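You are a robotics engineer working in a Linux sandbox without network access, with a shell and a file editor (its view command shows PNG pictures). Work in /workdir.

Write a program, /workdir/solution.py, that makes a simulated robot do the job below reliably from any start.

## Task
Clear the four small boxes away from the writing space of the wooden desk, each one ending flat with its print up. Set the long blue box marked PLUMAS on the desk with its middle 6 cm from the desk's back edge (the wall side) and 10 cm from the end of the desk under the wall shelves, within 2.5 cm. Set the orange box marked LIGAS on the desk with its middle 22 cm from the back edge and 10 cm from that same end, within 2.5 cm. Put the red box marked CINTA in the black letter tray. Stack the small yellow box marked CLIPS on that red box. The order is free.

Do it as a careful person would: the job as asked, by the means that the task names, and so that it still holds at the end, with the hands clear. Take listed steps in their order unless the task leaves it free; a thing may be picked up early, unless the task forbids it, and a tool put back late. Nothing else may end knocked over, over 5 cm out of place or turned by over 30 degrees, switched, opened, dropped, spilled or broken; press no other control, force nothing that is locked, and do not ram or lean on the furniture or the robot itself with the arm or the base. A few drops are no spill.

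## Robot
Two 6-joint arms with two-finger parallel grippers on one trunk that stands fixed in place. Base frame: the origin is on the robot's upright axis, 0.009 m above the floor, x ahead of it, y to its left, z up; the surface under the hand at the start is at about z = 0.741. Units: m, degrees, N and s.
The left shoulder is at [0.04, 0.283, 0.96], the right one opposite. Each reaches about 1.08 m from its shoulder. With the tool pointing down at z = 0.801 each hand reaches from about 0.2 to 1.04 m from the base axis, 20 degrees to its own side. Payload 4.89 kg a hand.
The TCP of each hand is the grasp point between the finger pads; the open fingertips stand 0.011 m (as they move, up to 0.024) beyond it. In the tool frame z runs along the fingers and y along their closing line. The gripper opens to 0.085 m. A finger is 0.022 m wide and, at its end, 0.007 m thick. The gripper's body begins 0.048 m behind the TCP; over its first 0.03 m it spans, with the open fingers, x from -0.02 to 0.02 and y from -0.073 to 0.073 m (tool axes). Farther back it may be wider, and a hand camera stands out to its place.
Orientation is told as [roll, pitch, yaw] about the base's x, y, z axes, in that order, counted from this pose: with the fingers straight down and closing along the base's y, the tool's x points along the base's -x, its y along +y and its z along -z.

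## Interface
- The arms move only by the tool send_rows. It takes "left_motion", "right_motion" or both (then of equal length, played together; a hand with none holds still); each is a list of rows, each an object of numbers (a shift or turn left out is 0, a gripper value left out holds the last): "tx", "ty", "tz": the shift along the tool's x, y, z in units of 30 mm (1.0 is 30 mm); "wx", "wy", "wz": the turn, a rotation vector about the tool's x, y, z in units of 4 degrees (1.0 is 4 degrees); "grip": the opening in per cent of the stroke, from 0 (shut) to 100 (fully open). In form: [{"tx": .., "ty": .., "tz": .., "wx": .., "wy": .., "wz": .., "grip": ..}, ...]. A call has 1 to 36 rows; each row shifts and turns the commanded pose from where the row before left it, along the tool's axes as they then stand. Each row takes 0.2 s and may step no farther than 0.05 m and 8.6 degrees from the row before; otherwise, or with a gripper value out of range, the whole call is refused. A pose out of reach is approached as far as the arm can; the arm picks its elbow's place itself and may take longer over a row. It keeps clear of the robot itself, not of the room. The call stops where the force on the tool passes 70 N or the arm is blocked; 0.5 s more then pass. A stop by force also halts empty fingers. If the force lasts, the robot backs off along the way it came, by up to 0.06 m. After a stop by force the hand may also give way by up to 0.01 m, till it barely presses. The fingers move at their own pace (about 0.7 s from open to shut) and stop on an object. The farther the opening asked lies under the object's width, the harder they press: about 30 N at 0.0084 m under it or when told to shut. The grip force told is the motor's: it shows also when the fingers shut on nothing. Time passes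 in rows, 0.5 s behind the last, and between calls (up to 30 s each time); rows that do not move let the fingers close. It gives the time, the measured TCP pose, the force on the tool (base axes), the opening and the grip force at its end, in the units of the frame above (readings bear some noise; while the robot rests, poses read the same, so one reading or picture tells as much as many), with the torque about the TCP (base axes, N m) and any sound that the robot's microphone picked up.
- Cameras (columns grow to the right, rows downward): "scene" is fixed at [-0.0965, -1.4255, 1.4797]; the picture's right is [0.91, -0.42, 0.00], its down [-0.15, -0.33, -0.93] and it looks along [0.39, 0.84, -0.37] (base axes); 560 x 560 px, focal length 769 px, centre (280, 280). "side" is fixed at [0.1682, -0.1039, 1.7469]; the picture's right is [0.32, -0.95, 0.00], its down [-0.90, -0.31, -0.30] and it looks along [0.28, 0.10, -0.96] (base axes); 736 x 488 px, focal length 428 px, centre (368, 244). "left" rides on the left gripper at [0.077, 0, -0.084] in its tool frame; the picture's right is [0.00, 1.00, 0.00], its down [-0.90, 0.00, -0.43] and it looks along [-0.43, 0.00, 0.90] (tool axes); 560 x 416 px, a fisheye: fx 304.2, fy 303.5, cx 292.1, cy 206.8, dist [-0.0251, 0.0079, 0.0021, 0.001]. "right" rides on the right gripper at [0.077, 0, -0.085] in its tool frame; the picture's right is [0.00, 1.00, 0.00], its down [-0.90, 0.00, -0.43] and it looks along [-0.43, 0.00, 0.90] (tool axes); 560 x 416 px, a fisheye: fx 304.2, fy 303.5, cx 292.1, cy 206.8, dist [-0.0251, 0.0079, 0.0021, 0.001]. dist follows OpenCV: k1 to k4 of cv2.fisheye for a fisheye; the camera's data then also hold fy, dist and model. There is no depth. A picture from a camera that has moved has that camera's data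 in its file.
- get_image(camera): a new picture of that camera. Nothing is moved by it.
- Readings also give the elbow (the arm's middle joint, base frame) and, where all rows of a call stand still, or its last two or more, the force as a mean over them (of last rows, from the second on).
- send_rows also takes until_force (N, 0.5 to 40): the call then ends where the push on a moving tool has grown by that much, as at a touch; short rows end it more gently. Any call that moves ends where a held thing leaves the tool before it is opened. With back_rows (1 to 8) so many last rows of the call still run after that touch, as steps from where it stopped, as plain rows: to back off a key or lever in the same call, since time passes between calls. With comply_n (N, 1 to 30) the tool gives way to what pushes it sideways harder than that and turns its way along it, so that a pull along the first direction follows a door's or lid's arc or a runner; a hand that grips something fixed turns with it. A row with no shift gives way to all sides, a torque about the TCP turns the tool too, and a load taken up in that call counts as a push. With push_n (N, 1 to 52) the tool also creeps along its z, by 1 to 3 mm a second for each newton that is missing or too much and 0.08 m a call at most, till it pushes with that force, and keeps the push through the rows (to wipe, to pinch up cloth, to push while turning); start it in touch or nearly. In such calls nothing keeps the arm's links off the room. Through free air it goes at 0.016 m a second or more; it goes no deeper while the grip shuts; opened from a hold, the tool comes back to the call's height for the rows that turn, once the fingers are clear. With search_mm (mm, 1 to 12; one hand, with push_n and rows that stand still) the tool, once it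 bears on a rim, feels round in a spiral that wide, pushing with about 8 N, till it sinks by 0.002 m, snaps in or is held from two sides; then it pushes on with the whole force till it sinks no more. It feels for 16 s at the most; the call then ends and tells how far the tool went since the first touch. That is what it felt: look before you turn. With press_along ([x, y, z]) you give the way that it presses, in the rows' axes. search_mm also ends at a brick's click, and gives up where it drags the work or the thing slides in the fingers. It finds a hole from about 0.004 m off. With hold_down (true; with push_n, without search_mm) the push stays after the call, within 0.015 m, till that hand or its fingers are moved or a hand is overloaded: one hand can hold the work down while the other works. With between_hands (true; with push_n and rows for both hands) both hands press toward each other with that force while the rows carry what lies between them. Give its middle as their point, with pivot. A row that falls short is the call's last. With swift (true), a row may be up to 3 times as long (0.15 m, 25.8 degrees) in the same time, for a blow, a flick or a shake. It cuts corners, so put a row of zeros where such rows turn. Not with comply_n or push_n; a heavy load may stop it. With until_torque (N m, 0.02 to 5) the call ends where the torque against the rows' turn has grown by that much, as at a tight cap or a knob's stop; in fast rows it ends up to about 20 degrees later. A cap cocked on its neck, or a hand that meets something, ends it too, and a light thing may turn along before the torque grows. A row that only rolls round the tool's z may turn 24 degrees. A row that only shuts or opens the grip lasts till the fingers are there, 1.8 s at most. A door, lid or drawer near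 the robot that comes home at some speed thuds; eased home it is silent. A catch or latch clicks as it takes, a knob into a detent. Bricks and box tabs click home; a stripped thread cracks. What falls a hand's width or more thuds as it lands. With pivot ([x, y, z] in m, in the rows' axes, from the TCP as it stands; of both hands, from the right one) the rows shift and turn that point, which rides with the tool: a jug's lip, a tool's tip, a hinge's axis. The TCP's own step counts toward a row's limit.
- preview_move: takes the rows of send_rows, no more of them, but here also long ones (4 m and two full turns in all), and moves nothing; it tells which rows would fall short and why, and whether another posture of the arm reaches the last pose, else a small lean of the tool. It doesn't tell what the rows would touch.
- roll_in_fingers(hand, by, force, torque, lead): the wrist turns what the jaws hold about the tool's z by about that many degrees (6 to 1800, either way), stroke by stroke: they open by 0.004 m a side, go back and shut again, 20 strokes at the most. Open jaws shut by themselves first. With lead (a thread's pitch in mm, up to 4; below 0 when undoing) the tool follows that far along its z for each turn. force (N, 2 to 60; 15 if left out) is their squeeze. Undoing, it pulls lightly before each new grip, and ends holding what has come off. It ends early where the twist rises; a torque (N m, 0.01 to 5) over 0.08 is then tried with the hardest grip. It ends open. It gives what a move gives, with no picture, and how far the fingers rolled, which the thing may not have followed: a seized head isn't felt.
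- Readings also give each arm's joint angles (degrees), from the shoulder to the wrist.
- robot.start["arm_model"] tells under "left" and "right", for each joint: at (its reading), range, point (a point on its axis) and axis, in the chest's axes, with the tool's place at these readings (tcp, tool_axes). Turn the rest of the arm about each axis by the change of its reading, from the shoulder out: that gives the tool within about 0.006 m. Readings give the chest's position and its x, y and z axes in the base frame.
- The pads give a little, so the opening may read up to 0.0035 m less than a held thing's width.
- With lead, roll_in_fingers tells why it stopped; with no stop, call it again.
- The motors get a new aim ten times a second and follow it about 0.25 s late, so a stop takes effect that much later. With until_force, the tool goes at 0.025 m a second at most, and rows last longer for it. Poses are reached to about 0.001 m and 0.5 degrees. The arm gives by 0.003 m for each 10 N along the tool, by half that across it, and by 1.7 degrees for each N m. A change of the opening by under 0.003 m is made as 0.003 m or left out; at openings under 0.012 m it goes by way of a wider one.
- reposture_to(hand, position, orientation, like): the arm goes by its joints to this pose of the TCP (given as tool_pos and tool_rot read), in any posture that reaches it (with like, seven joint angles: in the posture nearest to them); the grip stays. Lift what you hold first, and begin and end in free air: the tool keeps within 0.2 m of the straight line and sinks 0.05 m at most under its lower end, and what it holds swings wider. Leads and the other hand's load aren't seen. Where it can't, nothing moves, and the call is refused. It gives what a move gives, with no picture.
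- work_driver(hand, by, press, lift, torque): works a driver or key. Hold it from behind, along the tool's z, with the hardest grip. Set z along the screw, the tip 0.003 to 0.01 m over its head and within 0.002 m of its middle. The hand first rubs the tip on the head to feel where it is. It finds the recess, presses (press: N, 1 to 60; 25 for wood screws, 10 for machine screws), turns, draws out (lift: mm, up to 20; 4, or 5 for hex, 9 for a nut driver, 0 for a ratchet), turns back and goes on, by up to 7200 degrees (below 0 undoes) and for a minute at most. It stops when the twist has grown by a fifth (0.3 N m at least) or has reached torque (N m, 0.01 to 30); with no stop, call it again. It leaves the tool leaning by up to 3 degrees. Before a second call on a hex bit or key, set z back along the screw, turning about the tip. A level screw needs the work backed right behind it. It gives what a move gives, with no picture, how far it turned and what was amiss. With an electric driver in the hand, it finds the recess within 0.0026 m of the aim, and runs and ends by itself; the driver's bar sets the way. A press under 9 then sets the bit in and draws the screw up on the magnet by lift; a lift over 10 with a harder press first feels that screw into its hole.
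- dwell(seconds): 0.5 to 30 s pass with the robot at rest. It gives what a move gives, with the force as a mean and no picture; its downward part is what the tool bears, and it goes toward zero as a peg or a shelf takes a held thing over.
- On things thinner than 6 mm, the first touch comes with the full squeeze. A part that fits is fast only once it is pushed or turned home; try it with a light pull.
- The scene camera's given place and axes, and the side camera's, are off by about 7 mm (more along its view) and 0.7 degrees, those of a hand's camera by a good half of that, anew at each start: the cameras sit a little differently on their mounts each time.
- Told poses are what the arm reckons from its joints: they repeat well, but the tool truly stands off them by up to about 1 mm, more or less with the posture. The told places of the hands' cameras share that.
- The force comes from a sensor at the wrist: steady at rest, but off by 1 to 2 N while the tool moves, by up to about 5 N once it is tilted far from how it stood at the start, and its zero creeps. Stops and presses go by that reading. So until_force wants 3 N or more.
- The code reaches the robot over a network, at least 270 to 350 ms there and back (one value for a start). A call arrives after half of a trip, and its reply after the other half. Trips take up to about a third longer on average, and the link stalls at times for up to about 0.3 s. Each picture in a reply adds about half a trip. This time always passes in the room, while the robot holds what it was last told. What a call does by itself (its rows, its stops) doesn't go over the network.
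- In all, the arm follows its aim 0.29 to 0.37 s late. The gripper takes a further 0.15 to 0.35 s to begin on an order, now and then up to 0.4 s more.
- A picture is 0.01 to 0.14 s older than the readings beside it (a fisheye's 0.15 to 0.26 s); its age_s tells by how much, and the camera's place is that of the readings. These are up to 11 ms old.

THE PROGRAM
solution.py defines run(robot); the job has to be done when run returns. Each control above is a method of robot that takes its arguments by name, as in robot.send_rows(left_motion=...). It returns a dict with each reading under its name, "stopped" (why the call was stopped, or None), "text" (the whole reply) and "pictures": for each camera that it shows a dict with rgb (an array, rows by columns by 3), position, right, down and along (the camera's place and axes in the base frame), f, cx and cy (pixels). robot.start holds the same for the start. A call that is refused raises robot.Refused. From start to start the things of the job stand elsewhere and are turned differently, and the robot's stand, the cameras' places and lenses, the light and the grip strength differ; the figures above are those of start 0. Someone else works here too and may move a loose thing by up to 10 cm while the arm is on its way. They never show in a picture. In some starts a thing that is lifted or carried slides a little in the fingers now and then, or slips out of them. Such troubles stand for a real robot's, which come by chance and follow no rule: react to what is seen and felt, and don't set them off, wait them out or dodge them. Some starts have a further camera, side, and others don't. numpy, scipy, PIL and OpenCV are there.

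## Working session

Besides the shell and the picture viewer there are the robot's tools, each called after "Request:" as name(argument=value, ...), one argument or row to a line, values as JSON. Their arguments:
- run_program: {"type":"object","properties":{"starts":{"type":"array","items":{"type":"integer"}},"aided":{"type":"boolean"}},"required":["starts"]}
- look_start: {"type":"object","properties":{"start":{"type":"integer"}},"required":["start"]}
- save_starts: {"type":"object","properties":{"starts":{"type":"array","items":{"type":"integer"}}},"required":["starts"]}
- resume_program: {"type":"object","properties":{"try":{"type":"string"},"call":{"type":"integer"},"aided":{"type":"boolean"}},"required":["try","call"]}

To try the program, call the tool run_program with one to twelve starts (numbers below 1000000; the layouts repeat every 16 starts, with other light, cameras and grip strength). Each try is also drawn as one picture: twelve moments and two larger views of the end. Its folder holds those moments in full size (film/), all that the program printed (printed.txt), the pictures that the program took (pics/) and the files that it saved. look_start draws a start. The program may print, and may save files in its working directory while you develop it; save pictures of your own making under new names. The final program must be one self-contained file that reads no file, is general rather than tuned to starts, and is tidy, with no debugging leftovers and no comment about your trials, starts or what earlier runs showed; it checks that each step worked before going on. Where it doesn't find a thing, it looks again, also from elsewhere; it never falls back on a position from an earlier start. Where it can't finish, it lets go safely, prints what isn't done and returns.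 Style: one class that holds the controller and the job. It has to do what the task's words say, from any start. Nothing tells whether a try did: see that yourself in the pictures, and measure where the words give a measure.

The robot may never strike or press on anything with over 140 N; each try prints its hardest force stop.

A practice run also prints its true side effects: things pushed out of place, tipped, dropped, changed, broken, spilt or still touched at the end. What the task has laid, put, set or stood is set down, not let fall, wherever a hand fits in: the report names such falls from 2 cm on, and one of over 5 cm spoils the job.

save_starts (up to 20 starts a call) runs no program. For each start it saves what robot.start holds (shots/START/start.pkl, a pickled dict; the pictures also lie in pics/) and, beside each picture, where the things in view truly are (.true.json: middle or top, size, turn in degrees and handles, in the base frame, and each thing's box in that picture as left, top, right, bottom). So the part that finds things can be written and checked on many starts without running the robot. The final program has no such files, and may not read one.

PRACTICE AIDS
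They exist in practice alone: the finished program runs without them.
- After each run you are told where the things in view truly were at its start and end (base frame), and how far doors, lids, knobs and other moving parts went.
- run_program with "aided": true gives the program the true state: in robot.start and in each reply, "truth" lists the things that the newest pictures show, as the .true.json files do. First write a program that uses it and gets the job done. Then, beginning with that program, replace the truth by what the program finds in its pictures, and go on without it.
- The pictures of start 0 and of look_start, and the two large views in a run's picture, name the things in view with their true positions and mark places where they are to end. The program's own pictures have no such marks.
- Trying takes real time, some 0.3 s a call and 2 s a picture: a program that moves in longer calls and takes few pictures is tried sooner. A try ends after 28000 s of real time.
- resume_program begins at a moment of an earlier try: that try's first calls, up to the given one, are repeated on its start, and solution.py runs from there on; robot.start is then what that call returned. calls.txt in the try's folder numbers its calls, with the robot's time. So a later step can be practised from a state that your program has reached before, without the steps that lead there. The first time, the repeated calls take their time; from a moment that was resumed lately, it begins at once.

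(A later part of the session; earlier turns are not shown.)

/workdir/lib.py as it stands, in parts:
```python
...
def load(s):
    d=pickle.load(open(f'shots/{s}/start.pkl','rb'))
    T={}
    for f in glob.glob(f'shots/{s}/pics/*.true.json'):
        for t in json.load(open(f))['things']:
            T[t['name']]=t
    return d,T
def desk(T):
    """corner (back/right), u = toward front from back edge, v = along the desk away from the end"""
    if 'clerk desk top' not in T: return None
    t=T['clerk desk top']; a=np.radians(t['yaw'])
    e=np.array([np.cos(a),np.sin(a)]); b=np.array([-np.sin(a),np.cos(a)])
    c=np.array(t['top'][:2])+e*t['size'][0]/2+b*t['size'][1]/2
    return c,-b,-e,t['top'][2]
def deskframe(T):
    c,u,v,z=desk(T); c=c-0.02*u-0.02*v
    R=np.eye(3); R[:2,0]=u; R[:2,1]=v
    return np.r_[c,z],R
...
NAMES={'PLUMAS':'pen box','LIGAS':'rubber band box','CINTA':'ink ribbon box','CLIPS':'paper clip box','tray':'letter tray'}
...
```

View /workdir/pics/a.png

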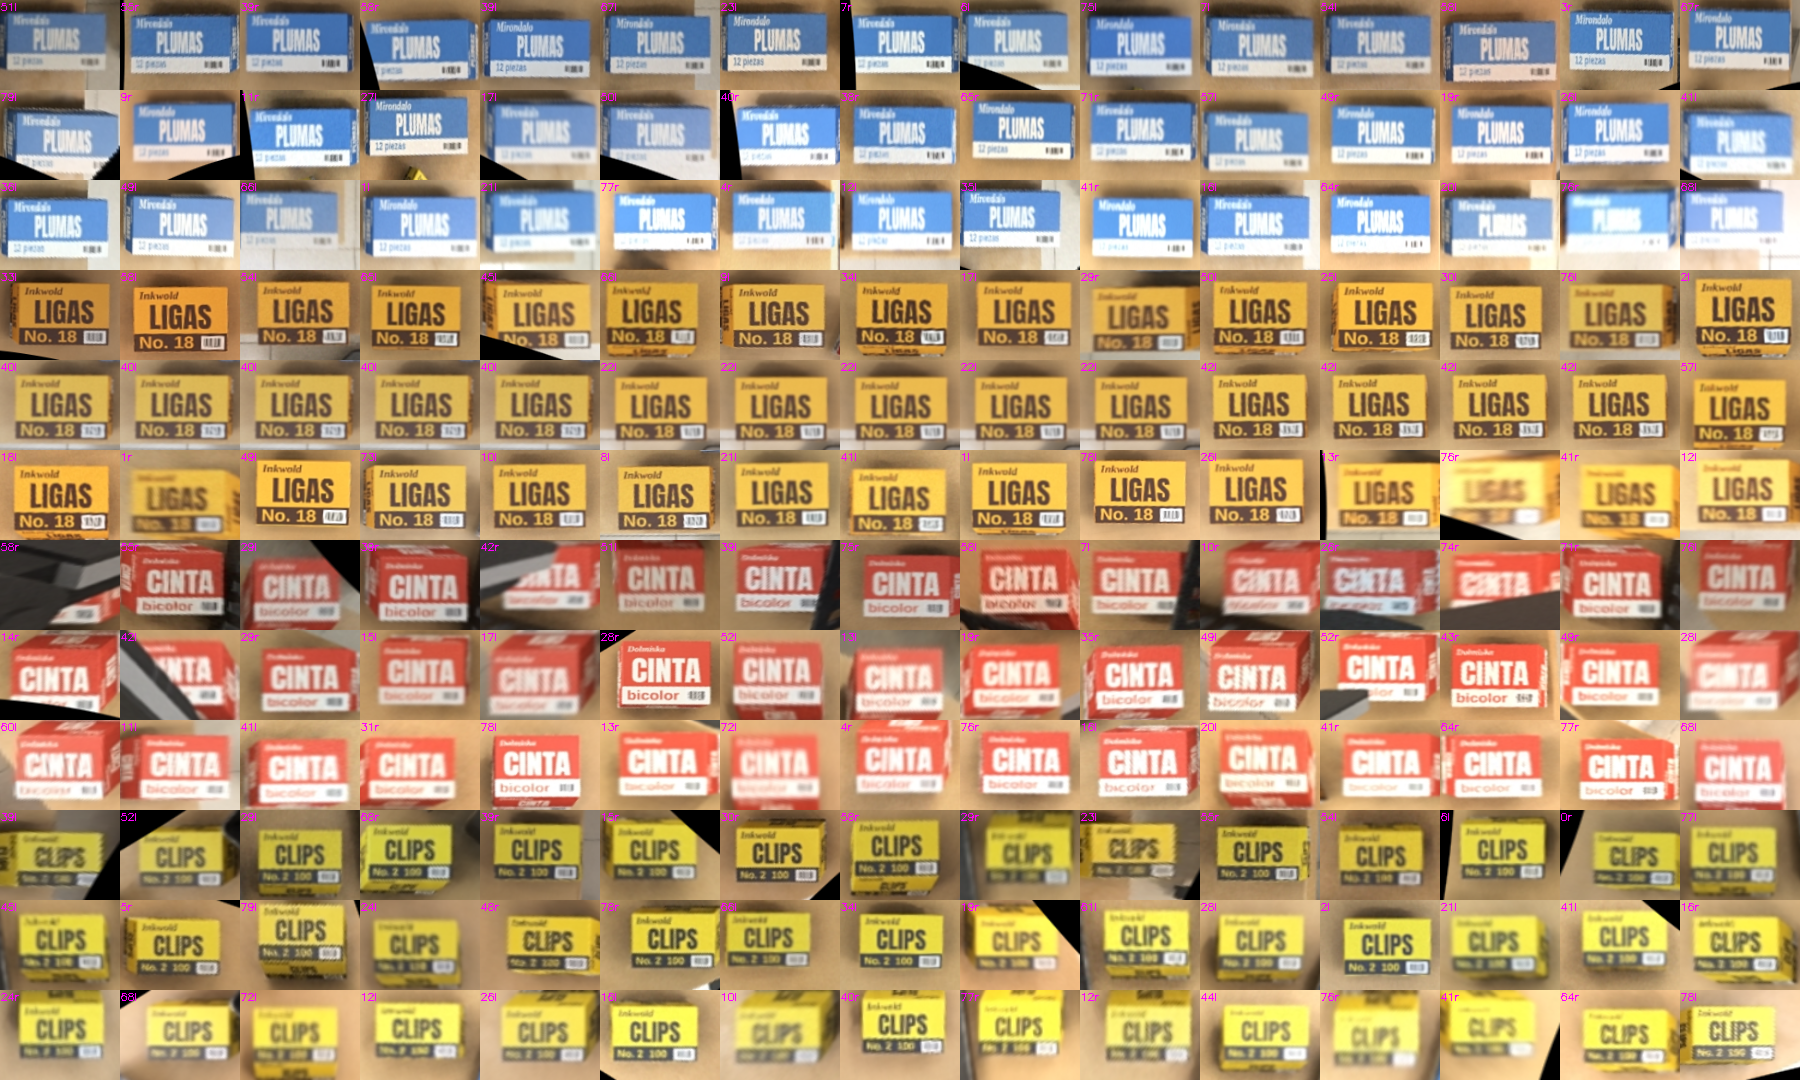

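```bash
mkdir -p /workdir/src; cd /workdir; cat > src/a_head.py <<'E'
"""Clears the four small boxes away from the writing space of the desk.

The boxes are recognised by the print on their lids, the desk and the tray by
their outlines. Each transfer is planned against a model of the arms and the
furniture, the box is carried low and set down by touch, and every step is
checked with the hand's camera and repeated if it did not work.

Units are metres and radians. A pose is (x, y, z, roll, pitch, yaw) of a tool.
A block is an upright cuboid: (x, y, z, yaw) of its middle and its half sizes.
The desk's frame has its origin at the top's back corner under the shelves,
with x toward the wall and y along the back edge.
"""
from itertools import product
from types import SimpleNamespace as Record

import cv2
import numpy as np
from scipy import ndimage
from scipy.optimize import least_squares
from scipy.spatial.transform import Rotation

# The job.
SIZES = {
    "PLUMAS": np.array([0.155, 0.055, 0.024]),
    "LIGAS": np.array([0.100, 0.075, 0.045]),
    "CINTA": np.array([0.080, 0.070, 0.034]),
    "CLIPS": np.array([0.070, 0.048, 0.026]),
}
DESK_GOALS = {"PLUMAS": (-0.06, 0.10), "LIGAS": (-0.22, 0.10)}
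GOAL_TOLERANCE = 0.018
MAX_ROUNDS = 24

# The furniture, as lowest and highest corners in the desk's frame.
DESK_HEIGHT = 0.75
DESK_DEPTH = 0.655
DESK_THICKNESS = 0.028
FURNITURE = {
    "desk": ((-DESK_DEPTH, 0.0, -0.7), (0.0, 2.1, 0.0)),
    "shelves": ((-0.262, -1.4, 0.398), (0.09, 0.275, 1.4)),
    "bracket": ((-0.2, 0.2, 0.372), (0.09, 0.228, 0.4)),
    "wall": ((0.07, -2.0, -0.7), (0.5, 2.5, 1.4)),
    "monitor": ((-0.45, 1.0, 0.0), (0.0, 2.1, 0.5)),
}
TRAY_SIZE = np.array([0.255, 0.345, 0.065])
TRAY_FLOOR = 0.007
TRAY_WALL = 0.006

# The robot. The sign of a hand is the way along y toward the other arm.
HANDS = {"right": 1.0, "left": -1.0}
TRUNK = np.array([[0.0, 0.0, 0.76, 0.0, 0.165, 0.56, 0.04],
                  [-0.06, 0.0, 1.3, 0.0, 0.035, 0.035, 0.5]])
UPPER_ARM, FOREARM, WRIST_OFFSET, WRIST_LINK, HAND_LENGTH = 0.425, 0.392, 0.134, 0.1, 0.242
STROKE = 0.085
TOOL_DOWN = np.diag([-1.0, 1.0, -1.0])
UP = np.array([0.0, 0.0, 1.0])

# The handling.
FINGER_PLAY = 0.010
FINGERTIP_GAP = 0.005
SQUEEZE = 0.006
CARRY_GAP = 0.015
E
cat > src/b_core.py <<'E'


class DeskClearer:
    """Sees the desk, moves the arms and does the job."""

    def __init__(self, robot):
        self.robot = robot
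        self.state = robot.start
        self.desk = None
        self.tray = None
        self.clutter = []
        self.boxes = {}
        self.set_down = set()
        self.parked = set()
        self.load = None

    # ---------------------------------------------------------------- geometry

    @staticmethod
    def turn(yaw):
        return Rotation.from_euler("z", yaw).as_matrix()

    @staticmethod
    def heading(axes):
        return np.arctan2(axes[1, 0], axes[0, 0])

    @staticmethod
    def wrap(angle, period=2 * np.pi):
        return (angle + period / 2) % period - period / 2

    @staticmethod
    def tool_axes(poses):
        return Rotation.from_euler("xyz", poses[..., 3:]).as_matrix() @ TOOL_DOWN

    def shoulder(self, hand):
        start = self.robot.start
        return np.add(start["chest position"], start["arm_model"][hand]["point"][0])

    def pose(self, hand, position, axes):
        """Poses for tool places and axes, with the yaw counted as the wrist can turn."""
        angles = Rotation.from_matrix(axes @ TOOL_DOWN).as_euler("xyz")
        reach = position - HAND_LENGTH * axes[..., 2] - self.shoulder(hand)
        azimuth = self.azimuth(hand, reach)
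        angles[..., 2] = azimuth + self.wrap(angles[..., 2] - azimuth)
        return np.concatenate([position, angles], axis=-1)

    @staticmethod
    def azimuth(hand, reach):
        """The way an arm points when its wrist stands at `reach` from the shoulder."""
        radius = np.maximum(np.hypot(reach[..., 0], reach[..., 1]), WRIST_OFFSET)
        return (np.arctan2(reach[..., 1], reach[..., 0])
                - HANDS[hand] * np.arcsin(WRIST_OFFSET / radius))

    def here(self, hand):
        told = np.r_[self.state[f"{hand}_tool_pos"], np.radians(self.state[f"{hand}_tool_rot"])]
        return self.pose(hand, told[:3], self.tool_axes(told))

    def opening(self, hand):
        return self.state[f"{hand}_gripper_width"]

    @staticmethod
    def into(frame, points):
        """Base coordinates to those of a thing's frame."""
        return (np.asarray(points) - frame.origin) @ frame.axes

    @staticmethod
    def out_of(frame, points):
        """Coordinates in a thing's frame to those of the base."""
        return np.asarray(points) @ frame.axes.T + frame.origin

    def with_tool(self, poses, points):
        """Where points of the tool's frame are at each pose."""
        return points @ self.tool_axes(poses).transpose(0, 2, 1) + poses[:, None, :3]

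    def block(self, frame, low, high):
        middle = self.out_of(frame, np.add(low, high) / 2)
        return np.r_[middle, self.heading(frame.axes), np.subtract(high, low) / 2]

    @staticmethod
    def beyond(block, points):
        """How far points lie outside a block's outline, and how far over or under it."""
        x, y, z = (points[..., k] - block[k] for k in range(3))
        cos, sin = np.cos(block[3]), np.sin(block[3])
        along = np.maximum(np.abs(cos * x + sin * y) - block[4], 0)
        across = np.maximum(np.abs(cos * y - sin * x) - block[5], 0)
        return np.sqrt(along ** 2 + across ** 2), np.maximum(np.abs(z) - block[6], 0)

    @staticmethod
    def stance(box):
        """A box's axes and sizes, reordered so that the third axis points up."""
        order = np.roll([0, 1, 2], 2 - np.argmax(np.abs(box.axes[2])))
        axes = box.axes[:, order]
        return axes * [1, *[np.sign(axes[2, 2])] * 2], SIZES[box.name][order]

    def box_block(self, box):
        axes, size = self.stance(box)
        yaw = self.heading(axes)
        return np.r_[box.origin, yaw, np.abs(self.turn(-yaw) @ axes) @ size / 2]

    def tray_blocks(self):
        """The tray's floor and its four walls."""
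        (x, y), top = TRAY_SIZE[:2] / 2, TRAY_SIZE[2]
        return [self.block(self.tray, low, high) for low, high in (
            ((-x, -y, 0), (x, y, TRAY_FLOOR)),
            ((-x, -y, 0), (TRAY_WALL - x, y, top)), ((x - TRAY_WALL, -y, 0), (x, y, top)),
            ((-x, -y, 0), (x, TRAY_WALL - y, top)), ((-x, y - TRAY_WALL, 0), (x, y, top)))]

    def loose_blocks(self, but=None):
        """What stands on the desk, leaving out one box."""
        blocks = [self.box_block(box) for name, box in self.boxes.items() if name != but]
        return blocks + (self.tray_blocks() if self.tray else []) + self.clutter

    def edge_room(self, points):
        """How far points lie inside the desk's edges."""
        x, y, _ = np.moveaxis(self.into(self.desk, points), -1, 0)
        return np.minimum(np.minimum(-x, x + DESK_DEPTH), y)

    # --------------------------------------------------------- the robot's shape

    @staticmethod
    def fingertip(opening):
        """How far the fingertips stand beyond the TCP at an opening."""
        return 0.024 - 0.013 * np.clip(opening / STROKE, 0, 1) ** 2.5

    def fingers(self, opening):
        """Points on cross sections of both fingers: (finger, section, point, xyz)."""
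        tip, pad = self.fingertip(opening), opening / 2
        sections = ((tip, 0.011, pad, pad + 0.007), (tip - 0.008, 0.011, pad, pad + 0.012),
                    (tip - 0.020, 0.011, pad, pad + 0.013), (tip - 0.033, 0.011, pad, pad + 0.014),
                    (tip - 0.039, 0.015, pad, pad + 0.031), (-0.05, 0.02, 0.55 * pad, pad + 0.031),
                    (-0.072, 0.02, 0.0, 0.068))
        return np.array([[[(x, side * y, z) for x in (-half, 0, half) for y in (inner, outer)]
                          for z, half, inner, outer in sections] for side in (-1, 1)])

    def arm(self, hand, poses):
        """Balls that cover the arm at each pose, and the room left to its joints' limits."""
        base, tool = self.shoulder(hand), self.tool_axes(poses)
        along = tool[:, :, 2]
        wrist = poses[:, :3] - HAND_LENGTH * along
        azimuth = self.azimuth(hand, wrist - base)
        ahead = np.stack([np.cos(azimuth), np.sin(azimuth), 0 * azimuth], axis=1)
        inward = HANDS[hand] * np.cross(UP, ahead)
        link = HANDS[hand] * np.cross(along, inward)
        link /= np.linalg.norm(link, axis=1, keepdims=True)
        knuckle = wrist - WRIST_LINK * link
        cuff = knuckle - 0.127 * inward
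        out, up = np.sum((cuff - base) * ahead, axis=1), cuff[:, 2] - base[2]
        span = np.hypot(out, up)
        spread = (UPPER_ARM ** 2 + span ** 2 - FOREARM ** 2) / (2 * UPPER_ARM * span)
        slope = (np.arctan2(up, out) + np.arccos(np.clip(spread, -1, 1)))[:, None]
        elbow = base + UPPER_ARM * (np.cos(slope) * ahead + np.sin(slope) * UP) + 0.007 * inward
        camera = poses[:, :3] + tool @ [0.082, 0.0, -0.096]
        limbs = ((base - 0.12 * UP + 0 * inward, base + 0 * inward, 2, 0.065),
                 (base + 0.138 * inward, elbow + 0.131 * inward, 8, 0.058),
                 (elbow + 0.065 * inward, elbow, 2, 0.06),
                 (0.9 * elbow + 0.1 * cuff, cuff, 12, 0.044),
                 (cuff - 0.02 * inward, knuckle, 5, 0.043),
                 (knuckle - 0.015 * link, wrist, 4, 0.043),
                 (wrist - 0.02 * along, wrist + 0.15 * along, 5, 0.044),
                 (camera, camera, 1, 0.03))
        twist = np.arccos(np.clip(-np.sum(tool[:, :, 0] * link, axis=1), -1, 1))
        room = np.min([UPPER_ARM + FOREARM - span, span - 0.125, 0.1 * (np.radians(172) - twist),
                       np.linalg.norm((wrist - base)[:, :2], axis=1) - 0.17], axis=0)
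        return Record(
            balls=np.concatenate([np.linspace(a, b, n, axis=1) for a, b, n, _ in limbs], axis=1),
            radii=np.concatenate([[radius] * n for _, _, n, radius in limbs]),
            room=room, upper=slice(0, 10), hand=slice(-10, None))

    def risk(self, hand, poses, opening, but=None, other_at=None):
        """A cost per pose that grows as the arm nears things or limits; infinite if too near."""
        arm = self.arm(hand, poses)
        costs = np.full(len(poses), np.inf)
        within = arm.room > 0.008
        if not within.any():
            return costs
        balls = arm.balls[within]
        fingers = self.with_tool(poses[within], self.fingers(opening).reshape(-1, 3))
        gaps = [arm.room[within] / 0.008]
        furniture = [self.block(self.desk, *corners) for corners in FURNITURE.values()]
        for block in [*furniture, *TRUNK, *self.loose_blocks(but)]:
            gaps.append((np.hypot(*self.beyond(block, balls)) - arm.radii).min(axis=1) / 0.012)
            gaps.append(np.hypot(*self.beyond(block, fingers)).min(axis=1) / 0.002)
        other_hand = self.other(hand)
        other = self.arm(other_hand, (self.here(other_hand) if other_at is None else other_at)[None])
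        for mine, centres, radii in ((arm.hand, balls[:, arm.upper], arm.radii[arm.upper]),
                                     (slice(None, None, 2), other.balls, other.radii + 0.03)):
            apart = np.linalg.norm(balls[:, mine, None] - centres[:, None], axis=3)
            gaps.append((apart - arm.radii[mine, None] - radii).min(axis=(1, 2)) / 0.012)
        gaps = np.array(gaps)
        costs[within] = np.where(gaps.min(axis=0) < 1, np.inf,
                                 (np.maximum(3 - gaps, 0) ** 2).sum(axis=0))
        return costs

    @staticmethod
    def other(hand):
        return "left" if hand == "right" else "right"
E
cat > src/d_plan.py <<'E'

    # ---------------------------------------------------------------- planning

    @staticmethod
    def line(*poses, step=0.012):
        """Closely spaced poses on the straight pieces through the given ones."""
        path = [poses[0][None]]
        for start, end in zip(poses, poses[1:]):
            length = max(np.linalg.norm((end - start)[:3]), 0.1 * np.linalg.norm((end - start)[3:]))
            path.append(np.linspace(start, end, int(length / step) + 2)[1:])
        return np.concatenate(path)

    @staticmethod
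    def raised(poses, height):
        return poses + np.multiply.outer(height, [0, 0, 1, 0, 0, 0])

    def backed(self, poses, height):
        """Poses drawn back along the fingers until they are that much higher."""
        along = self.tool_axes(poses)[..., 2]
        return np.concatenate([poses[..., :3] + along * height / along[..., 2:], poses[..., 3:]], -1)

    @staticmethod
    def length(*poses):
        steps = np.diff(poses, axis=0)
        return np.linalg.norm(steps * [1, 1, 1, 0.1, 0.1, 0.05], axis=1).sum()

    def desk_grid(self, step):
        spots = product(np.arange(-0.6, 0, step), np.arange(-0.04, 0.75, step), [0])
        return self.out_of(self.desk, list(spots))

    def safest(self, hand, routes, opening, **scene):
        """The best of (cost, path) pairs, given cheapest first, once their risk is added."""
        best, best_cost, floor = None, np.inf, None
        for cost, path in routes:
            if floor is not None and cost >= best_cost - 0.05:
                break
            risks = self.risk(hand, path, opening, **scene)
            floor = max(risks[0], risks[-1])
            if np.isinf(risks[-1]):
                break
            cost += 0.1 * max(risks.max() - floor, 0) if np.isfinite(risks.max()) else np.inf
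            if cost < best_cost:
                best, best_cost = path, cost
        return best

    def free_route(self, hand, start, end, opening, other_at=None):
        """A path for the empty hand, kept high where there is room; None if there is none."""
        clear = self.desk.origin[2] + 0.13
        detours = []
        for height in (clear, max(clear, start[2], end[2])):
            over_start = self.raised(start, max(height - start[2], 0))
            over_end = self.raised(end, max(height - end[2], 0))
            detours += [(0, [over_start, over_end]), (0.2, [over_end]), (0.2, [over_start])]
        over_start, over_end = detours[0][1]
        for spot, like in product(self.desk_grid(0.11), (start, end)):
            via = np.r_[spot[:2], like[2:]]
            over_via = self.raised(via, max(clear - via[2], 0))
            detours += [(0.1, [over_start, over_via, over_end]),
                        (0.2, [via, over_via, over_end] if like is start
                         else [over_start, over_via, via])]
        detours.append((0.4, [(start + end) / 2]))
        risks = iter(self.risk(hand, np.concatenate([vias for _, vias in detours]), opening,
                               other_at=other_at))
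        ranked = sorted(((cost + self.length(start, *vias, end), vias) for cost, vias in detours
                         if np.isfinite([next(risks) for _ in vias]).all()), key=lambda r: r[0])
        routes = ((cost, self.line(start, *vias, end)) for cost, vias in ranked)
        return self.safest(hand, routes, opening, other_at=other_at)

    def outline(self, hold):
        """Points along the edges of a held box, in the tool's frame."""
        size = SIZES[hold.name]
        grid = np.array(list(product(*(np.linspace(-1, 1, int(s / 0.02) + 2) for s in size[:2]),
                                     (-1, 1))))
        return self.out_of(hold, grid[np.abs(grid[:, :2]).max(axis=1) == 1] * size / 2)

    def carry_route(self, hold, start, end, other_at=None):
        """A path that keeps a held box low over the desk and lifts it only over obstacles."""
        tips = self.fingers(hold.width)[:, [0, 1, 4]].reshape(-1, 3)
        shape = np.concatenate([self.outline(hold), tips])
        blocks = self.loose_blocks(but=hold.name)
        foot = self.desk.origin[2]

        def over_obstacles(vias, step):
            path = self.line(start, *vias, end, step=step)
            points = self.with_tool(path, shape)
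            moved = np.minimum(*(np.linalg.norm((points - points[k])[..., :2], axis=2).max(axis=1)
                                 for k in (0, -1)))
            berth = np.minimum(0.3 * moved, 0.018)[:, None]
            lowest = points[..., 2].min(axis=1)
            lift, crowding = foot + CARRY_GAP - lowest, 0
            for block in blocks:
                aside, _ = self.beyond(block, points)
                needed = block[2] + block[6] + CARRY_GAP - points[..., 2]
                lift = np.maximum(lift, (needed - 8 * np.maximum(aside - berth, 0)).max(axis=1))
                crowding += np.maximum(1 - aside.min(axis=1) / 0.06, 0) * (block[6] > 0.01)
            middles = self.with_tool(path, hold.origin[None])[:, 0]
            toll = (1 + crowding + 100 * (lowest + lift - foot - CARRY_GAP)
                    + 200 * np.maximum(0.05 - self.edge_room(middles), 0))
            strides = np.linalg.norm(np.diff(path, axis=0) * [1, 1, 0, 0.1, 0.1, 0.1], axis=1)
            return toll[1:] @ strides, self.raised(path, lift)

        detours = [[]] + [[np.r_[spot[:2], (start + share * (end - start))[2:]]]
                          for spot in self.desk_grid(0.09) for share in (0, 0.5, 1)]
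        ranked = sorted(((over_obstacles(vias, 0.02)[0], vias) for vias in detours
                         if self.length(start, *vias, end) < self.length(start, end) + 0.5),
                        key=lambda r: r[0])
        routes = ((cost, self.line(start, *over_obstacles(vias, 0.005)[1], end))
                  for cost, vias in ranked[:60])
        return self.safest(hold.hand, routes, hold.width, but=hold.name, other_at=other_at)

    def grasps(self, hand, box, other_at):
        """The ways in which a hand can take a box, with their costs."""
        axes, size = self.stance(box)
        options = []
        for quarter, lean, shift in product(range(4), np.radians([0, 15, -15, 30, -30, 45]),
                                            (0, -0.12, 0.12, -0.24, 0.24)):
            length, width = size[quarter % 2], size[1 - quarter % 2]
            if width > STROKE - 0.004:
                continue
            facing = axes @ self.turn(quarter * np.pi / 2)
            tool = facing @ Rotation.from_euler("y", lean).as_matrix() @ TOOL_DOWN
            gap = max(FINGERTIP_GAP, size[2] - 0.036)
            pad_height = gap + 0.011 * (np.cos(lean) + abs(np.sin(lean))) - size[2] / 2
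            tcp = (box.origin + facing @ [shift * length, 0, pad_height]
                   - (self.fingertip(width) - 0.011) * tool[:, 2])
            options.append(Record(
                hand=hand, name=box.name, width=width, opening=min(width + FINGER_PLAY, STROKE),
                origin=(box.origin - tcp) @ tool, axes=tool.T @ box.axes,
                pose=self.pose(hand, tcp, tool), height=size[2],
                cost=4 * lean ** 2 + 60 * abs(shift) * length + 20 * (width - size[:2].min())
                + 8 * (width + FINGER_PLAY > STROKE + 0.001)))
        for grasp in options:
            grasp.hover = self.backed(grasp.pose, grasp.height + 0.045)
            way_in = np.linspace(grasp.hover, grasp.pose, 5)
            grasp.cost += (self.risk(hand, way_in, grasp.opening, box.name, other_at).max()
                           + 0.5 * self.length(self.here(hand), grasp.hover))
        return [grasp for grasp in options if np.isfinite(grasp.cost)]

    def placing(self, hold, origins, axes):
        """The tool poses that bring a held box to these places and axes."""
        tool = axes @ hold.axes.T
        return self.pose(hold.hand, origins - tool @ hold.origin, tool)

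    def placements(self, hold, spots, other_at=None):
        """The tool pose and the cost of setting a held box down on each spot."""
        poses = self.placing(hold, spots.origins, spots.axes)
        costs = spots.costs + 0.25 * np.abs(poses[:, 5] - hold.pose[5])
        costs[self.tool_axes(poses)[:, 2, 2] > -0.55] = np.inf
        for check in (self.backed(poses, hold.height + 0.004), poses):
            left = np.isfinite(costs)
            if left.any():
                costs[left] += self.risk(hold.hand, check[left], hold.opening, hold.name, other_at)
        return poses, costs

    def spots(self, name, feet, yaws, costs):
        """Places for a box, from the middles of its foot, without those that are not free."""
        size = SIZES[name]
        origins, axes = feet + UP * size[2] / 2, self.turn(yaws)
        rim = self.outline(Record(name=name, origin=np.zeros(3), axes=np.eye(3)))
        rim = rim[rim[:, 2] < 0] + 0.006 * UP
        points = np.r_[rim, rim * [0.5, 0.5, 1]] @ axes.transpose(0, 2, 1) + origins[:, None]
        costs = costs + 250 * np.maximum(0.003 - self.edge_room(points).min(axis=1), 0)
        for block in self.loose_blocks(but=name):
            aside, over = self.beyond(block, points)
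            gap = np.where(over > 0, 1, aside).min(axis=1)
            costs = costs + np.where(gap < 0.008, np.inf, 100 * np.maximum(0.03 - gap, 0))
        free = np.isfinite(costs)
        return Record(origins=origins[free], axes=axes[free], costs=costs[free])

    def support(self, name):
        """The frame in which a box's goal is given, and the middle of its foot there."""
        if name in DESK_GOALS:
            return self.desk, np.r_[DESK_GOALS[name], 0]
        if name == "CINTA":
            return self.tray, UP * TRAY_FLOOR
        return self.boxes.get("CINTA"), UP * SIZES["CINTA"][2] / 2

    def goal_spots(self, name):
        """The places that fulfil the job for a box; squared up and exact ones cost least."""
        frame, foot = self.support(name)
        if name in DESK_GOALS:
            shifts = [(0, 0, 0), (-0.008, 0, 3), (-0.006, -0.008, 5)]
        elif name == "CINTA":
            shifts = [(x, y, 30 * np.hypot(x, y))
                      for x, y in product((0, -0.035, 0.035), (0, -0.06, 0.06))]
        else:
            shifts = [(0, 0, 0)]
        step = 30 if name == "CINTA" else 15
        x, y, cost, yaw = np.array([(*shift, yaw) for shift in shifts
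                                    for yaw in np.radians(np.arange(0, 360, step))]).T
        askew = np.abs(np.sin(2 * yaw)) + 0.5 * np.abs(np.sin(yaw))
        return self.spots(name, self.out_of(frame, foot + np.c_[x, y, 0 * x]),
                          self.heading(frame.axes) + yaw, cost + askew)

    def spare_spots(self, name):
        """Roomy places in the middle of the desk, for a box that can't go to its goal yet."""
        feet, yaws = map(np.array, zip(*product(self.desk_grid(0.07), np.arange(4) * np.pi / 2)))
        room = np.min([self.edge_room(feet)] + [self.beyond(block, feet)[0]
                                                for block in self.loose_blocks()], axis=0)
        goals = self.out_of(self.desk, [(*goal, 0) for goal in DESK_GOALS.values()])
        room = np.minimum(room, np.linalg.norm(feet[:, None] - goals, axis=2).min(axis=1) - 0.06)
        costs = 100 * np.maximum(0.12 - room, 0) + 5 * np.hypot(feet[:, 0] - 0.5, feet[:, 1])
        return self.spots(name, feet, self.heading(self.desk.axes) + yaws,
                          np.where(room < 0.04, np.inf, costs))

    def plan(self, name, spots, hands=HANDS):
        """The best way to bring a box to one of the spots; None if there is none."""
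        if not len(spots.costs):
            return None
        rests = {hand: self.rest_pose(self.other(hand)) for hand in hands}
        grasps = [grasp for hand in hands
                  for grasp in self.grasps(hand, self.boxes[name], rests[hand])]
        queue = [Record(cost=grasp.cost, grasp=grasp, pose=None) for grasp in grasps]
        for _ in range(len(queue) + 12):
            if not queue:
                break
            queue.sort(key=lambda entry: entry.cost)
            option = queue.pop(0)
            grasp, rest = option.grasp, rests[option.grasp.hand]
            if option.pose is None:
                poses, costs = self.placements(grasp, spots, rest)
                k = np.argmin(costs)
                if np.isfinite(costs[k]):
                    queue.append(Record(cost=grasp.cost + costs[k], grasp=grasp, pose=poses[k]))
                continue
            carry = self.carry_route(grasp, grasp.pose, self.raised(option.pose, CARRY_GAP), rest)
            if carry is not None:
                return option
        return None

    def rest_pose(self, hand):
        """Where a hand waits: drawn in, high, and out to its own side."""
        ahead, aside = np.array(list(product((0.36, 0.3, 0.24), np.arange(-0.12, 0.25, 0.04)))).T
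        poses = np.zeros((len(ahead), 6))
        poses[:, :3] = self.shoulder(hand) + np.c_[ahead, HANDS[hand] * aside, 0 * ahead + 0.08]
        mirrored = poses[0] * [1, -1, 1, 1, 1, 1]
        costs = self.risk(hand, poses, STROKE, other_at=mirrored) + 3 * aside - ahead
        return poses[np.argmin(costs)]
E
cat > t4.py <<'E'
from lib import *
import time,sys
from types import SimpleNamespace as NS
ns={}
exec(''.join(open(f'src/{f}.py').read() for f in ('a_head','b_core','d_plan')),ns)
J=ns['DeskClearer']
np.set_printoptions(precision=3,suppress=True,linewidth=200)
def setup(s):
    d,T=load(s)
    j=J(NS(start=d))
    o,R=deskframe(T); j.desk=NS(origin=o,axes=R*[-1,1,1])
    for n in ns['SIZES']:
        t=T[NAMES[n]]; j.boxes[n]=NS(name=n,origin=np.array(t['centre']),axes=j.turn(np.radians(t['yaw'])))
    t=T['letter tray']; j.tray=NS(origin=np.r_[t['centre'][:2],o[2]],axes=j.turn(np.radians(t['yaw'])))
    return j
if __name__=='__main__':
  for s in map(int,sys.argv[1:]):
    j=setup(s)
    for n in ns['SIZES']:
        t=time.time(); p=j.plan(n,j.goal_spots(n))
        if p is None: print(s,n,'NONE',round(time.time()-t,1)); continue
        g=p.grasp; tool=j.tool_axes(p.pose)
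        j.boxes[n]=NS(name=n,origin=p.pose[:3]+tool@g.origin,axes=tool@g.axes)
        fr,foot=j.support(n)
        print(s,n,g.hand,'cost %.1f %.1f'%(g.cost,p.cost),'w',g.width,'shift',g.origin[0].round(3),np.degrees(g.pose[3:]).round(),np.degrees(p.pose[3:]).round(),(j.into(fr,j.boxes[n].origin)-foot)[:2],round(time.time()-t,1),'s')
E
python3 t4.py 0 1 2 3 4 5 6 7 > o1.txt & python3 t4.py 8 9 10 11 76 28 13 14 15 > o2.txt; wait; cat o1.txt o2.txt
```

```text
0 PLUMAS NONE 0.2
0 LIGAS NONE 0.2
0 CINTA NONE 0.5
0 CLIPS NONE 0.5
1 PLUMAS NONE 0.3
1 LIGAS NONE 0.3
1 CINTA NONE 0.4
1 CLIPS NONE 0.4
2 PLUMAS NONE 0.2
2 LIGAS NONE 0.2
2 CINTA NONE 0.4
2 CLIPS NONE 0.5
3 PLUMAS NONE 0.3
3 LIGAS NONE 0.3
3 CINTA NONE 0.5
3 CLIPS NONE 0.5
4 PLUMAS NONE 0.3
4 LIGAS NONE 0.2
4 CINTA NONE 0.4
4 CLIPS NONE 0.4
5 PLUMAS NONE 0.2
5 LIGAS NONE 0.3
5 CINTA NONE 0.5
5 CLIPS NONE 0.4
6 PLUMAS NONE 0.2
6 LIGAS NONE 0.2
6 CINTA NONE 0.5
6 CLIPS NONE 0.5
7 PLUMAS NONE 0.2
7 LIGAS NONE 0.2
7 CINTA NONE 0.4
7 CLIPS NONE 0.5
8 PLUMAS NONE 0.3
8 LIGAS NONE 0.2
8 CINTA NONE 0.5
8 CLIPS NONE 0.5
9 PLUMAS NONE 0.2
9 LIGAS NONE 0.2
9 CINTA NONE 0.4
9 CLIPS NONE 0.4
10 PLUMAS NONE 0.2
10 LIGAS NONE 0.2
10 CINTA NONE 0.3
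10 CLIPS NONE 0.4
11 PLUMAS NONE 0.3
11 LIGAS NONE 0.3
11 CINTA NONE 0.5
11 CLIPS NONE 0.5
76 PLUMAS NONE 0.2
76 LIGAS NONE 0.2
76 CINTA NONE 0.5
76 CLIPS NONE 0.5
28 PLUMAS NONE 0.3
28 LIGAS NONE 0.2
28 CINTA NONE 0.5
28 CLIPS NONE 0.5
13 PLUMAS NONE 0.3
13 LIGAS NONE 0.3
13 CINTA NONE 0.5
13 CLIPS NONE 0.5
14 PLUMAS NONE 0.2
14 LIGAS NONE 0.2
14 CINTA NONE 0.4
14 CLIPS NONE 0.5
15 PLUMAS NONE 0.3
15 LIGAS NONE 0.2
15 CINTA NONE 0.4
15 CLIPS NONE 0.4
```

```bash
cd /workdir; python3 - <<'E'
s=open('src/b_core.py').read()
s=s.replace("((base - 0.12 * UP + 0 * inward, base + 0 * inward, 2, 0.065),","((base + 0 * inward, base + 0.07 * inward, 2, 0.07),")
open('src/b_core.py','w').write(s)
E
python3 - <<'E'
import sys; sys.path.insert(0,'/workdir')
from t4 import *
j=setup(0)
log=pickle.load(open('runs/006_start0/log.pkl','rb'))
for c,st,r in log[:7]:
    j.state=st; a=j.arm(c,j.here(c)[None]); print(c,a.balls[0,11],st[c+'_elbow'],a.room,st[c+'_joint angles'],j.risk(c,j.here(c)[None],0.085))
    b=a.balls[0]; print('   ',(np.linalg.norm(b[24:,None]-b[:10],axis=2)-a.radii[24:,None]-a.radii[:10]).min(axis=1), (np.hypot(*j.beyond(ns['TRUNK'][0],b))-a.radii)[24:].min())
E
python3 t4.py 0 1 2 3 4 5 6 7 > o1.txt & python3 t4.py 8 9 10 11 76 28 13 14 15 > o2.txt; wait; cat o1.txt o2.txt
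```

```text
right [-0.026 -0.433  1.376] [-0.0259, -0.4339, 1.3761] [0.234] [13.6, -11.8, 0.0, 121.8, 110.2, 90.1, 13.7] [0.]
    [0.266 0.252 0.242 0.235 0.233 0.218 0.256 0.293 0.33  0.334 0.324 0.316 0.308 0.295 0.236] 0.3027764808282639
right [ 0.052 -0.416  1.385] [0.0523, -0.4159, 1.385] [0.067] [25.2, -0.8, 0.0, 153.2, 209.9, 111.3, 13.4] [0.]
    [0.079 0.08  0.079 0.08  0.076 0.067 0.09  0.109 0.131 0.114 0.148 0.181 0.216 0.244 0.208] 0.1817095099388874
right [ 0.005 -0.424  1.382] [0.0051, -0.4239, 1.3808] [0.024] [11.2, -7.4, 0.0, 159.4, 211.5, 99.4, 5.7] [0.416]
    [0.037 0.038 0.037 0.039 0.037 0.028 0.052 0.075 0.099 0.083 0.115 0.149 0.181 0.208 0.169] 0.17922127271798466
right [-0.007 -0.425  1.38 ] [-0.0071, -0.4249, 1.3799] [0.025] [10.6, -9.0, 0.0, 159.3, 209.8, 98.9, 5.4] [0.401]
    [0.037 0.039 0.037 0.039 0.037 0.028 0.053 0.077 0.101 0.086 0.117 0.151 0.182 0.207 0.167] 0.18326341706456456
left [0.114 0.432 1.382] [0.1139, 0.4319, 1.381] [0.179] [-19.4, 7.4, 0.0, 130.4, 155.7, 31.8, -69.2] [0.]
    [0.231 0.219 0.207 0.2   0.198 0.184 0.218 0.253 0.289 0.283 0.293 0.305 0.321 0.339 0.343] 0.304783165322533
left [0.251 0.45  1.339] [0.2511, 0.4502, 1.339] [0.121] [-11.0, 27.0, 0.0, 93.6, 109.7, 30.6, -102.6] [0.]
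    [0.319 0.307 0.299 0.293 0.291 0.277 0.313 0.35  0.386 0.383 0.389 0.398 0.408 0.422 0.462] 0.4918475962582683
left [0.022 0.404 1.383] [0.0219, 0.4029, 1.3829] [0.165] [-13.9, -5.5, 0.0, 100.1, 105.6, 30.6, -77.5] [0.]
    [0.314 0.302 0.293 0.287 0.285 0.27  0.308 0.346 0.384 0.383 0.385 0.39  0.397 0.407 0.401] 0.5502137544675577
0 PLUMAS right cost 1.6 2.9 w 0.055 shift 0.004 [  0. -30.  86.] [  0. -30.  71.] [ 0. -0.] 0.9 s
0 LIGAS left cost 0.5 0.8 w 0.075 shift -0.0 [ -0. -15.  86.] [  0. -15.  -4.] [0. 0.] 0.5 s
0 CINTA left cost 0.2 0.4 w 0.07 shift 0.0 [ 0.  0. 64.] [ 0.  0. 10.] [0. 0.] 0.8 s
0 CLIPS left cost 0.2 0.5 w 0.048 shift 0.0 [  0.   0. -64.] [ 0.  0. 10.] [0. 0.] 0.7 s
1 PLUMAS right cost 0.1 5.7 w 0.055 shift 0.0 [  0.   0. -89.] [   0.    0. -119.] [0. 0.] 1.1 s
1 LIGAS left cost 0.3 0.7 w 0.075 shift -0.0 [  0. -15. -89.] [  0. -15.   1.] [-0.  0.] 0.5 s
1 CINTA left cost 0.2 0.4 w 0.07 shift 0.0 [ 0.  0. 47.] [ 0.  0. -4.] [0. 0.] 0.6 s
1 CLIPS left cost 0.1 0.3 w 0.048 shift 0.0 [ 0.  0. 48.] [ 0.  0. -4.] [0. 0.] 0.6 s
2 PLUMAS right cost 0.1 0.6 w 0.055 shift 0.0 [ 0.  0. 84.] [ 0.  0. 84.] [-0.  0.] 0.5 s
2 LIGAS left cost 0.4 0.8 w 0.075 shift -0.0 [  0. -15.  84.] [  0. -15.  -6.] [0. 0.] 0.5 s
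2 CINTA left cost 0.2 0.5 w 0.07 shift 0.0 [ 0.  0. 10.] [ 0.  0. 82.] [0. 0.] 0.6 s
2 CLIPS left cost 0.1 0.1 w 0.048 shift 0.0 [ 0.  0. 89.] [ 0.  0. 82.] [0. 0.] 0.7 s
3 PLUMAS left cost 1.3 2.0 w 0.055 shift -0.004 [-0. 30. 86.] [-0. 30. 86.] [ 0. -0.] 0.7 s
3 LIGAS left cost 0.4 0.8 w 0.075 shift 0.0 [  0.  15. -94.] [   0.   15. -184.] [ 0. -0.] 0.5 s
3 CINTA left cost 0.2 0.5 w 0.07 shift 0.0 [0. 0. 4.] [ 0.  0. 86.] [0. 0.] 0.7 s
3 CLIPS left cost 0.2 0.9 w 0.048 shift 0.0 [  0.   0. -24.] [  0.   0. -94.] [0. 0.] 0.7 s
4 PLUMAS right cost 0.2 1.4 w 0.055 shift 0.0 [ 0.  0. 89.] [ 0.  0. 89.] [0. 0.] 0.5 s
4 LIGAS NONE 31.5
4 CINTA right cost 0.2 0.5 w 0.07 shift 0.0 [ 0.  0. -2.] [  0.   0. -88.] [0. 0.] 0.7 s
4 CLIPS left cost 0.4 0.6 w 0.048 shift 0.001 [  0. -15.  42.] [ -0. -15.  92.] [0. 0.] 0.5 s
5 PLUMAS left cost 2.9 3.4 w 0.055 shift -0.012 [  0. -30. -93.] [  0. -30. -93.] [0. 0.] 0.4 s
5 LIGAS left cost 0.4 0.8 w 0.075 shift -0.0 [  0. -15.  87.] [ -0. -15.  -3.] [0. 0.] 0.5 s
5 CINTA left cost 0.2 0.2 w 0.07 shift 0.0 [ 0.  0. 84.] [ 0.  0. 92.] [0. 0.] 0.8 s
5 CLIPS left cost 0.2 0.3 w 0.048 shift 0.0 [  0.   0. -56.] [  0.   0. -88.] [0. 0.] 0.6 s
6 PLUMAS right cost 1.3 1.8 w 0.055 shift 0.004 [  0. -30.  87.] [  0. -30.  87.] [ 0. -0.] 0.6 s
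6 LIGAS left cost 0.4 0.8 w 0.075 shift -0.0 [  0. -15.  87.] [ -0. -15.  -3.] [0. 0.] 0.5 s
6 CINTA right cost 0.1 0.1 w 0.07 shift 0.0 [ 0.  0. 82.] [ 0.  0. 79.] [0. 0.] 0.6 s
6 CLIPS left cost 0.1 0.5 w 0.048 shift 0.0 [ 0.  0. -3.] [ 0.  0. 79.] [0. 0.] 0.6 s
7 PLUMAS right cost 1.3 2.3 w 0.055 shift -0.004 [  0.  30. -85.] [   0.   30. -100.] [0. 0.] 0.5 s
7 LIGAS right cost 0.5 1.4 w 0.075 shift 0.0 [ 0. 15. 95.] [  0.  15. 170.] [0. 0.] 0.8 s
7 CINTA left cost 0.2 0.2 w 0.07 shift 0.0 [  0.   0. 106.] [ 0.  0. 95.] [0. 0.] 0.6 s
7 CLIPS left cost 0.2 0.3 w 0.048 shift 0.0 [  0.   0. -83.] [  0.   0. -85.] [0. 0.] 0.8 s
8 PLUMAS right cost 0.5 2.1 w 0.055 shift 0.002 [  0. -15.  87.] [  0. -15.  72.] [0. 0.] 0.6 s
8 LIGAS left cost 0.4 0.8 w 0.075 shift 0.0 [  0.  15. -93.] [   0.   15. -183.] [0. 0.] 0.5 s
8 CINTA left cost 0.2 0.3 w 0.07 shift 0.0 [ 0.  0. -2.] [ 0.  0. 25.] [0. 0.] 0.8 s
8 CLIPS left cost 0.1 0.2 w 0.048 shift 0.0 [ 0.  0. -1.] [ 0.  0. 25.] [0. 0.] 0.6 s
9 PLUMAS right cost 1.2 3.4 w 0.055 shift -0.004 [  0.  30. -89.] [   0.   30. -104.] [0. 0.] 0.6 s
9 LIGAS right cost 0.5 0.9 w 0.075 shift -0.0 [  0. -15. -89.] [  0. -15.   1.] [-0.  0.] 0.5 s
9 CINTA left cost 0.2 0.6 w 0.07 shift 0.0 [ 0.  0. 67.] [  0.   0. -23.] [0. 0.] 0.7 s
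9 CLIPS left cost 0.2 0.3 w 0.048 shift 0.0 [  0.   0. -54.] [  0.   0. -23.] [0. 0.] 0.5 s
10 PLUMAS right cost 0.2 0.7 w 0.055 shift 0.0 [ 0.  0. 86.] [ 0.  0. 86.] [ 0. -0.] 0.4 s
10 LIGAS left cost 0.4 0.8 w 0.075 shift -0.0 [ -0. -15. -94.] [  0. -15.  -4.] [0. 0.] 0.4 s
10 CINTA left cost 1.3 1.6 w 0.07 shift -0.002 [   0.   30. -164.] [  0.  30. -93.] [0. 0.] 0.5 s
10 CLIPS left cost 0.2 0.5 w 0.048 shift 0.0 [ 0.  0. 28.] [ 0.  0. 87.] [-0. -0.] 0.6 s
11 PLUMAS right cost 2.4 3.8 w 0.055 shift -0.037 [ 0.  0. 89.] [  0.   0. -91.] [0. 0.] 0.4 s
11 LIGAS left cost 0.4 0.8 w 0.075 shift -0.0 [  0. -15.  89.] [  0. -15.  -1.] [0. 0.] 0.5 s
11 CINTA right cost 0.1 0.1 w 0.07 shift 0.0 [ 0.  0. 86.] [ 0.  0. 85.] [0. 0.] 0.6 s
11 CLIPS left cost 0.2 0.3 w 0.048 shift 0.0 [ 0.  0. 50.] [ 0.  0. 85.] [0. 0.] 0.5 s
76 PLUMAS left cost 1.2 9.4 w 0.055 shift 0.004 [  0. -30.  50.] [  0. -30. -40.] [-0.008  0.   ] 0.6 s
76 LIGAS left cost 0.4 1.3 w 0.075 shift -0.0 [  0. -15.  50.] [  0. -15. -40.] [0. 0.] 0.5 s
76 CINTA left cost 0.2 0.2 w 0.07 shift 0.0 [ 0.  0. 16.] [ 0.  0. 21.] [0. 0.] 0.7 s
76 CLIPS left cost 0.1 0.3 w 0.048 shift 0.0 [  0.   0. -23.] [ 0.  0. 21.] [0. 0.] 0.6 s
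28 PLUMAS right cost 0.5 1.4 w 0.055 shift -0.002 [  0.  15. -85.] [  0.  15. -85.] [-0.  0.] 0.5 s
28 LIGAS left cost 0.4 0.8 w 0.075 shift 0.0 [  0.  15. -85.] [   0.   15. -175.] [0. 0.] 0.5 s
28 CINTA left cost 0.2 0.3 w 0.07 shift 0.0 [ 0.  0. 61.] [ 0.  0. 66.] [0. 0.] 0.8 s
28 CLIPS left cost 0.1 0.3 w 0.048 shift 0.0 [ 0.  0. 22.] [ 0.  0. 66.] [0. 0.] 0.6 s
13 PLUMAS right cost 1.9 3.2 w 0.055 shift -0.004 [  0.  30. -85.] [   0.   30. -100.] [0. 0.] 0.5 s
13 LIGAS left cost 0.5 0.8 w 0.075 shift -0.0 [  0. -15. -85.] [  0. -15.   5.] [0. 0.] 0.5 s
13 CINTA left cost 0.3 0.5 w 0.07 shift 0.0 [ 0.  0. 32.] [ 0.  0. 95.] [0. 0.] 0.9 s
13 CLIPS left cost 0.4 0.8 w 0.048 shift 0.001 [  0. -15.  -2.] [  0. -15. -85.] [0. 0.] 0.6 s
14 PLUMAS right cost 1.2 2.4 w 0.055 shift 0.004 [  0. -30.  83.] [  0. -30.  68.] [-0. -0.] 0.6 s
14 LIGAS left cost 0.4 0.8 w 0.075 shift -0.0 [  0. -15. -97.] [  0. -15.  -7.] [0. 0.] 0.5 s
14 CINTA left cost 0.2 0.2 w 0.07 shift 0.0 [ 0.  0. 32.] [ 0.  0. 46.] [0. 0.] 0.7 s
14 CLIPS left cost 0.2 0.3 w 0.048 shift 0.0 [ 0.  0. 58.] [ 0.  0. 46.] [0. 0.] 0.8 s
15 PLUMAS right cost 0.2 1.1 w 0.055 shift 0.0 [ 0.  0. 86.] [ 0.  0. 86.] [ 0. -0.] 0.4 s
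15 LIGAS left cost 0.4 0.8 w 0.075 shift -0.0 [ -0. -15. -94.] [  0. -15.  -4.] [0. 0.] 0.5 s
15 CINTA left cost 0.1 0.4 w 0.07 shift 0.0 [ 0.  0. 48.] [ 0.  0. -1.] [0. 0.] 0.6 s
15 CLIPS left cost 0.3 0.4 w 0.048 shift 0.0 [  0.   0. -34.] [ 0.  0. -1.] [0. 0.] 0.6 s
```

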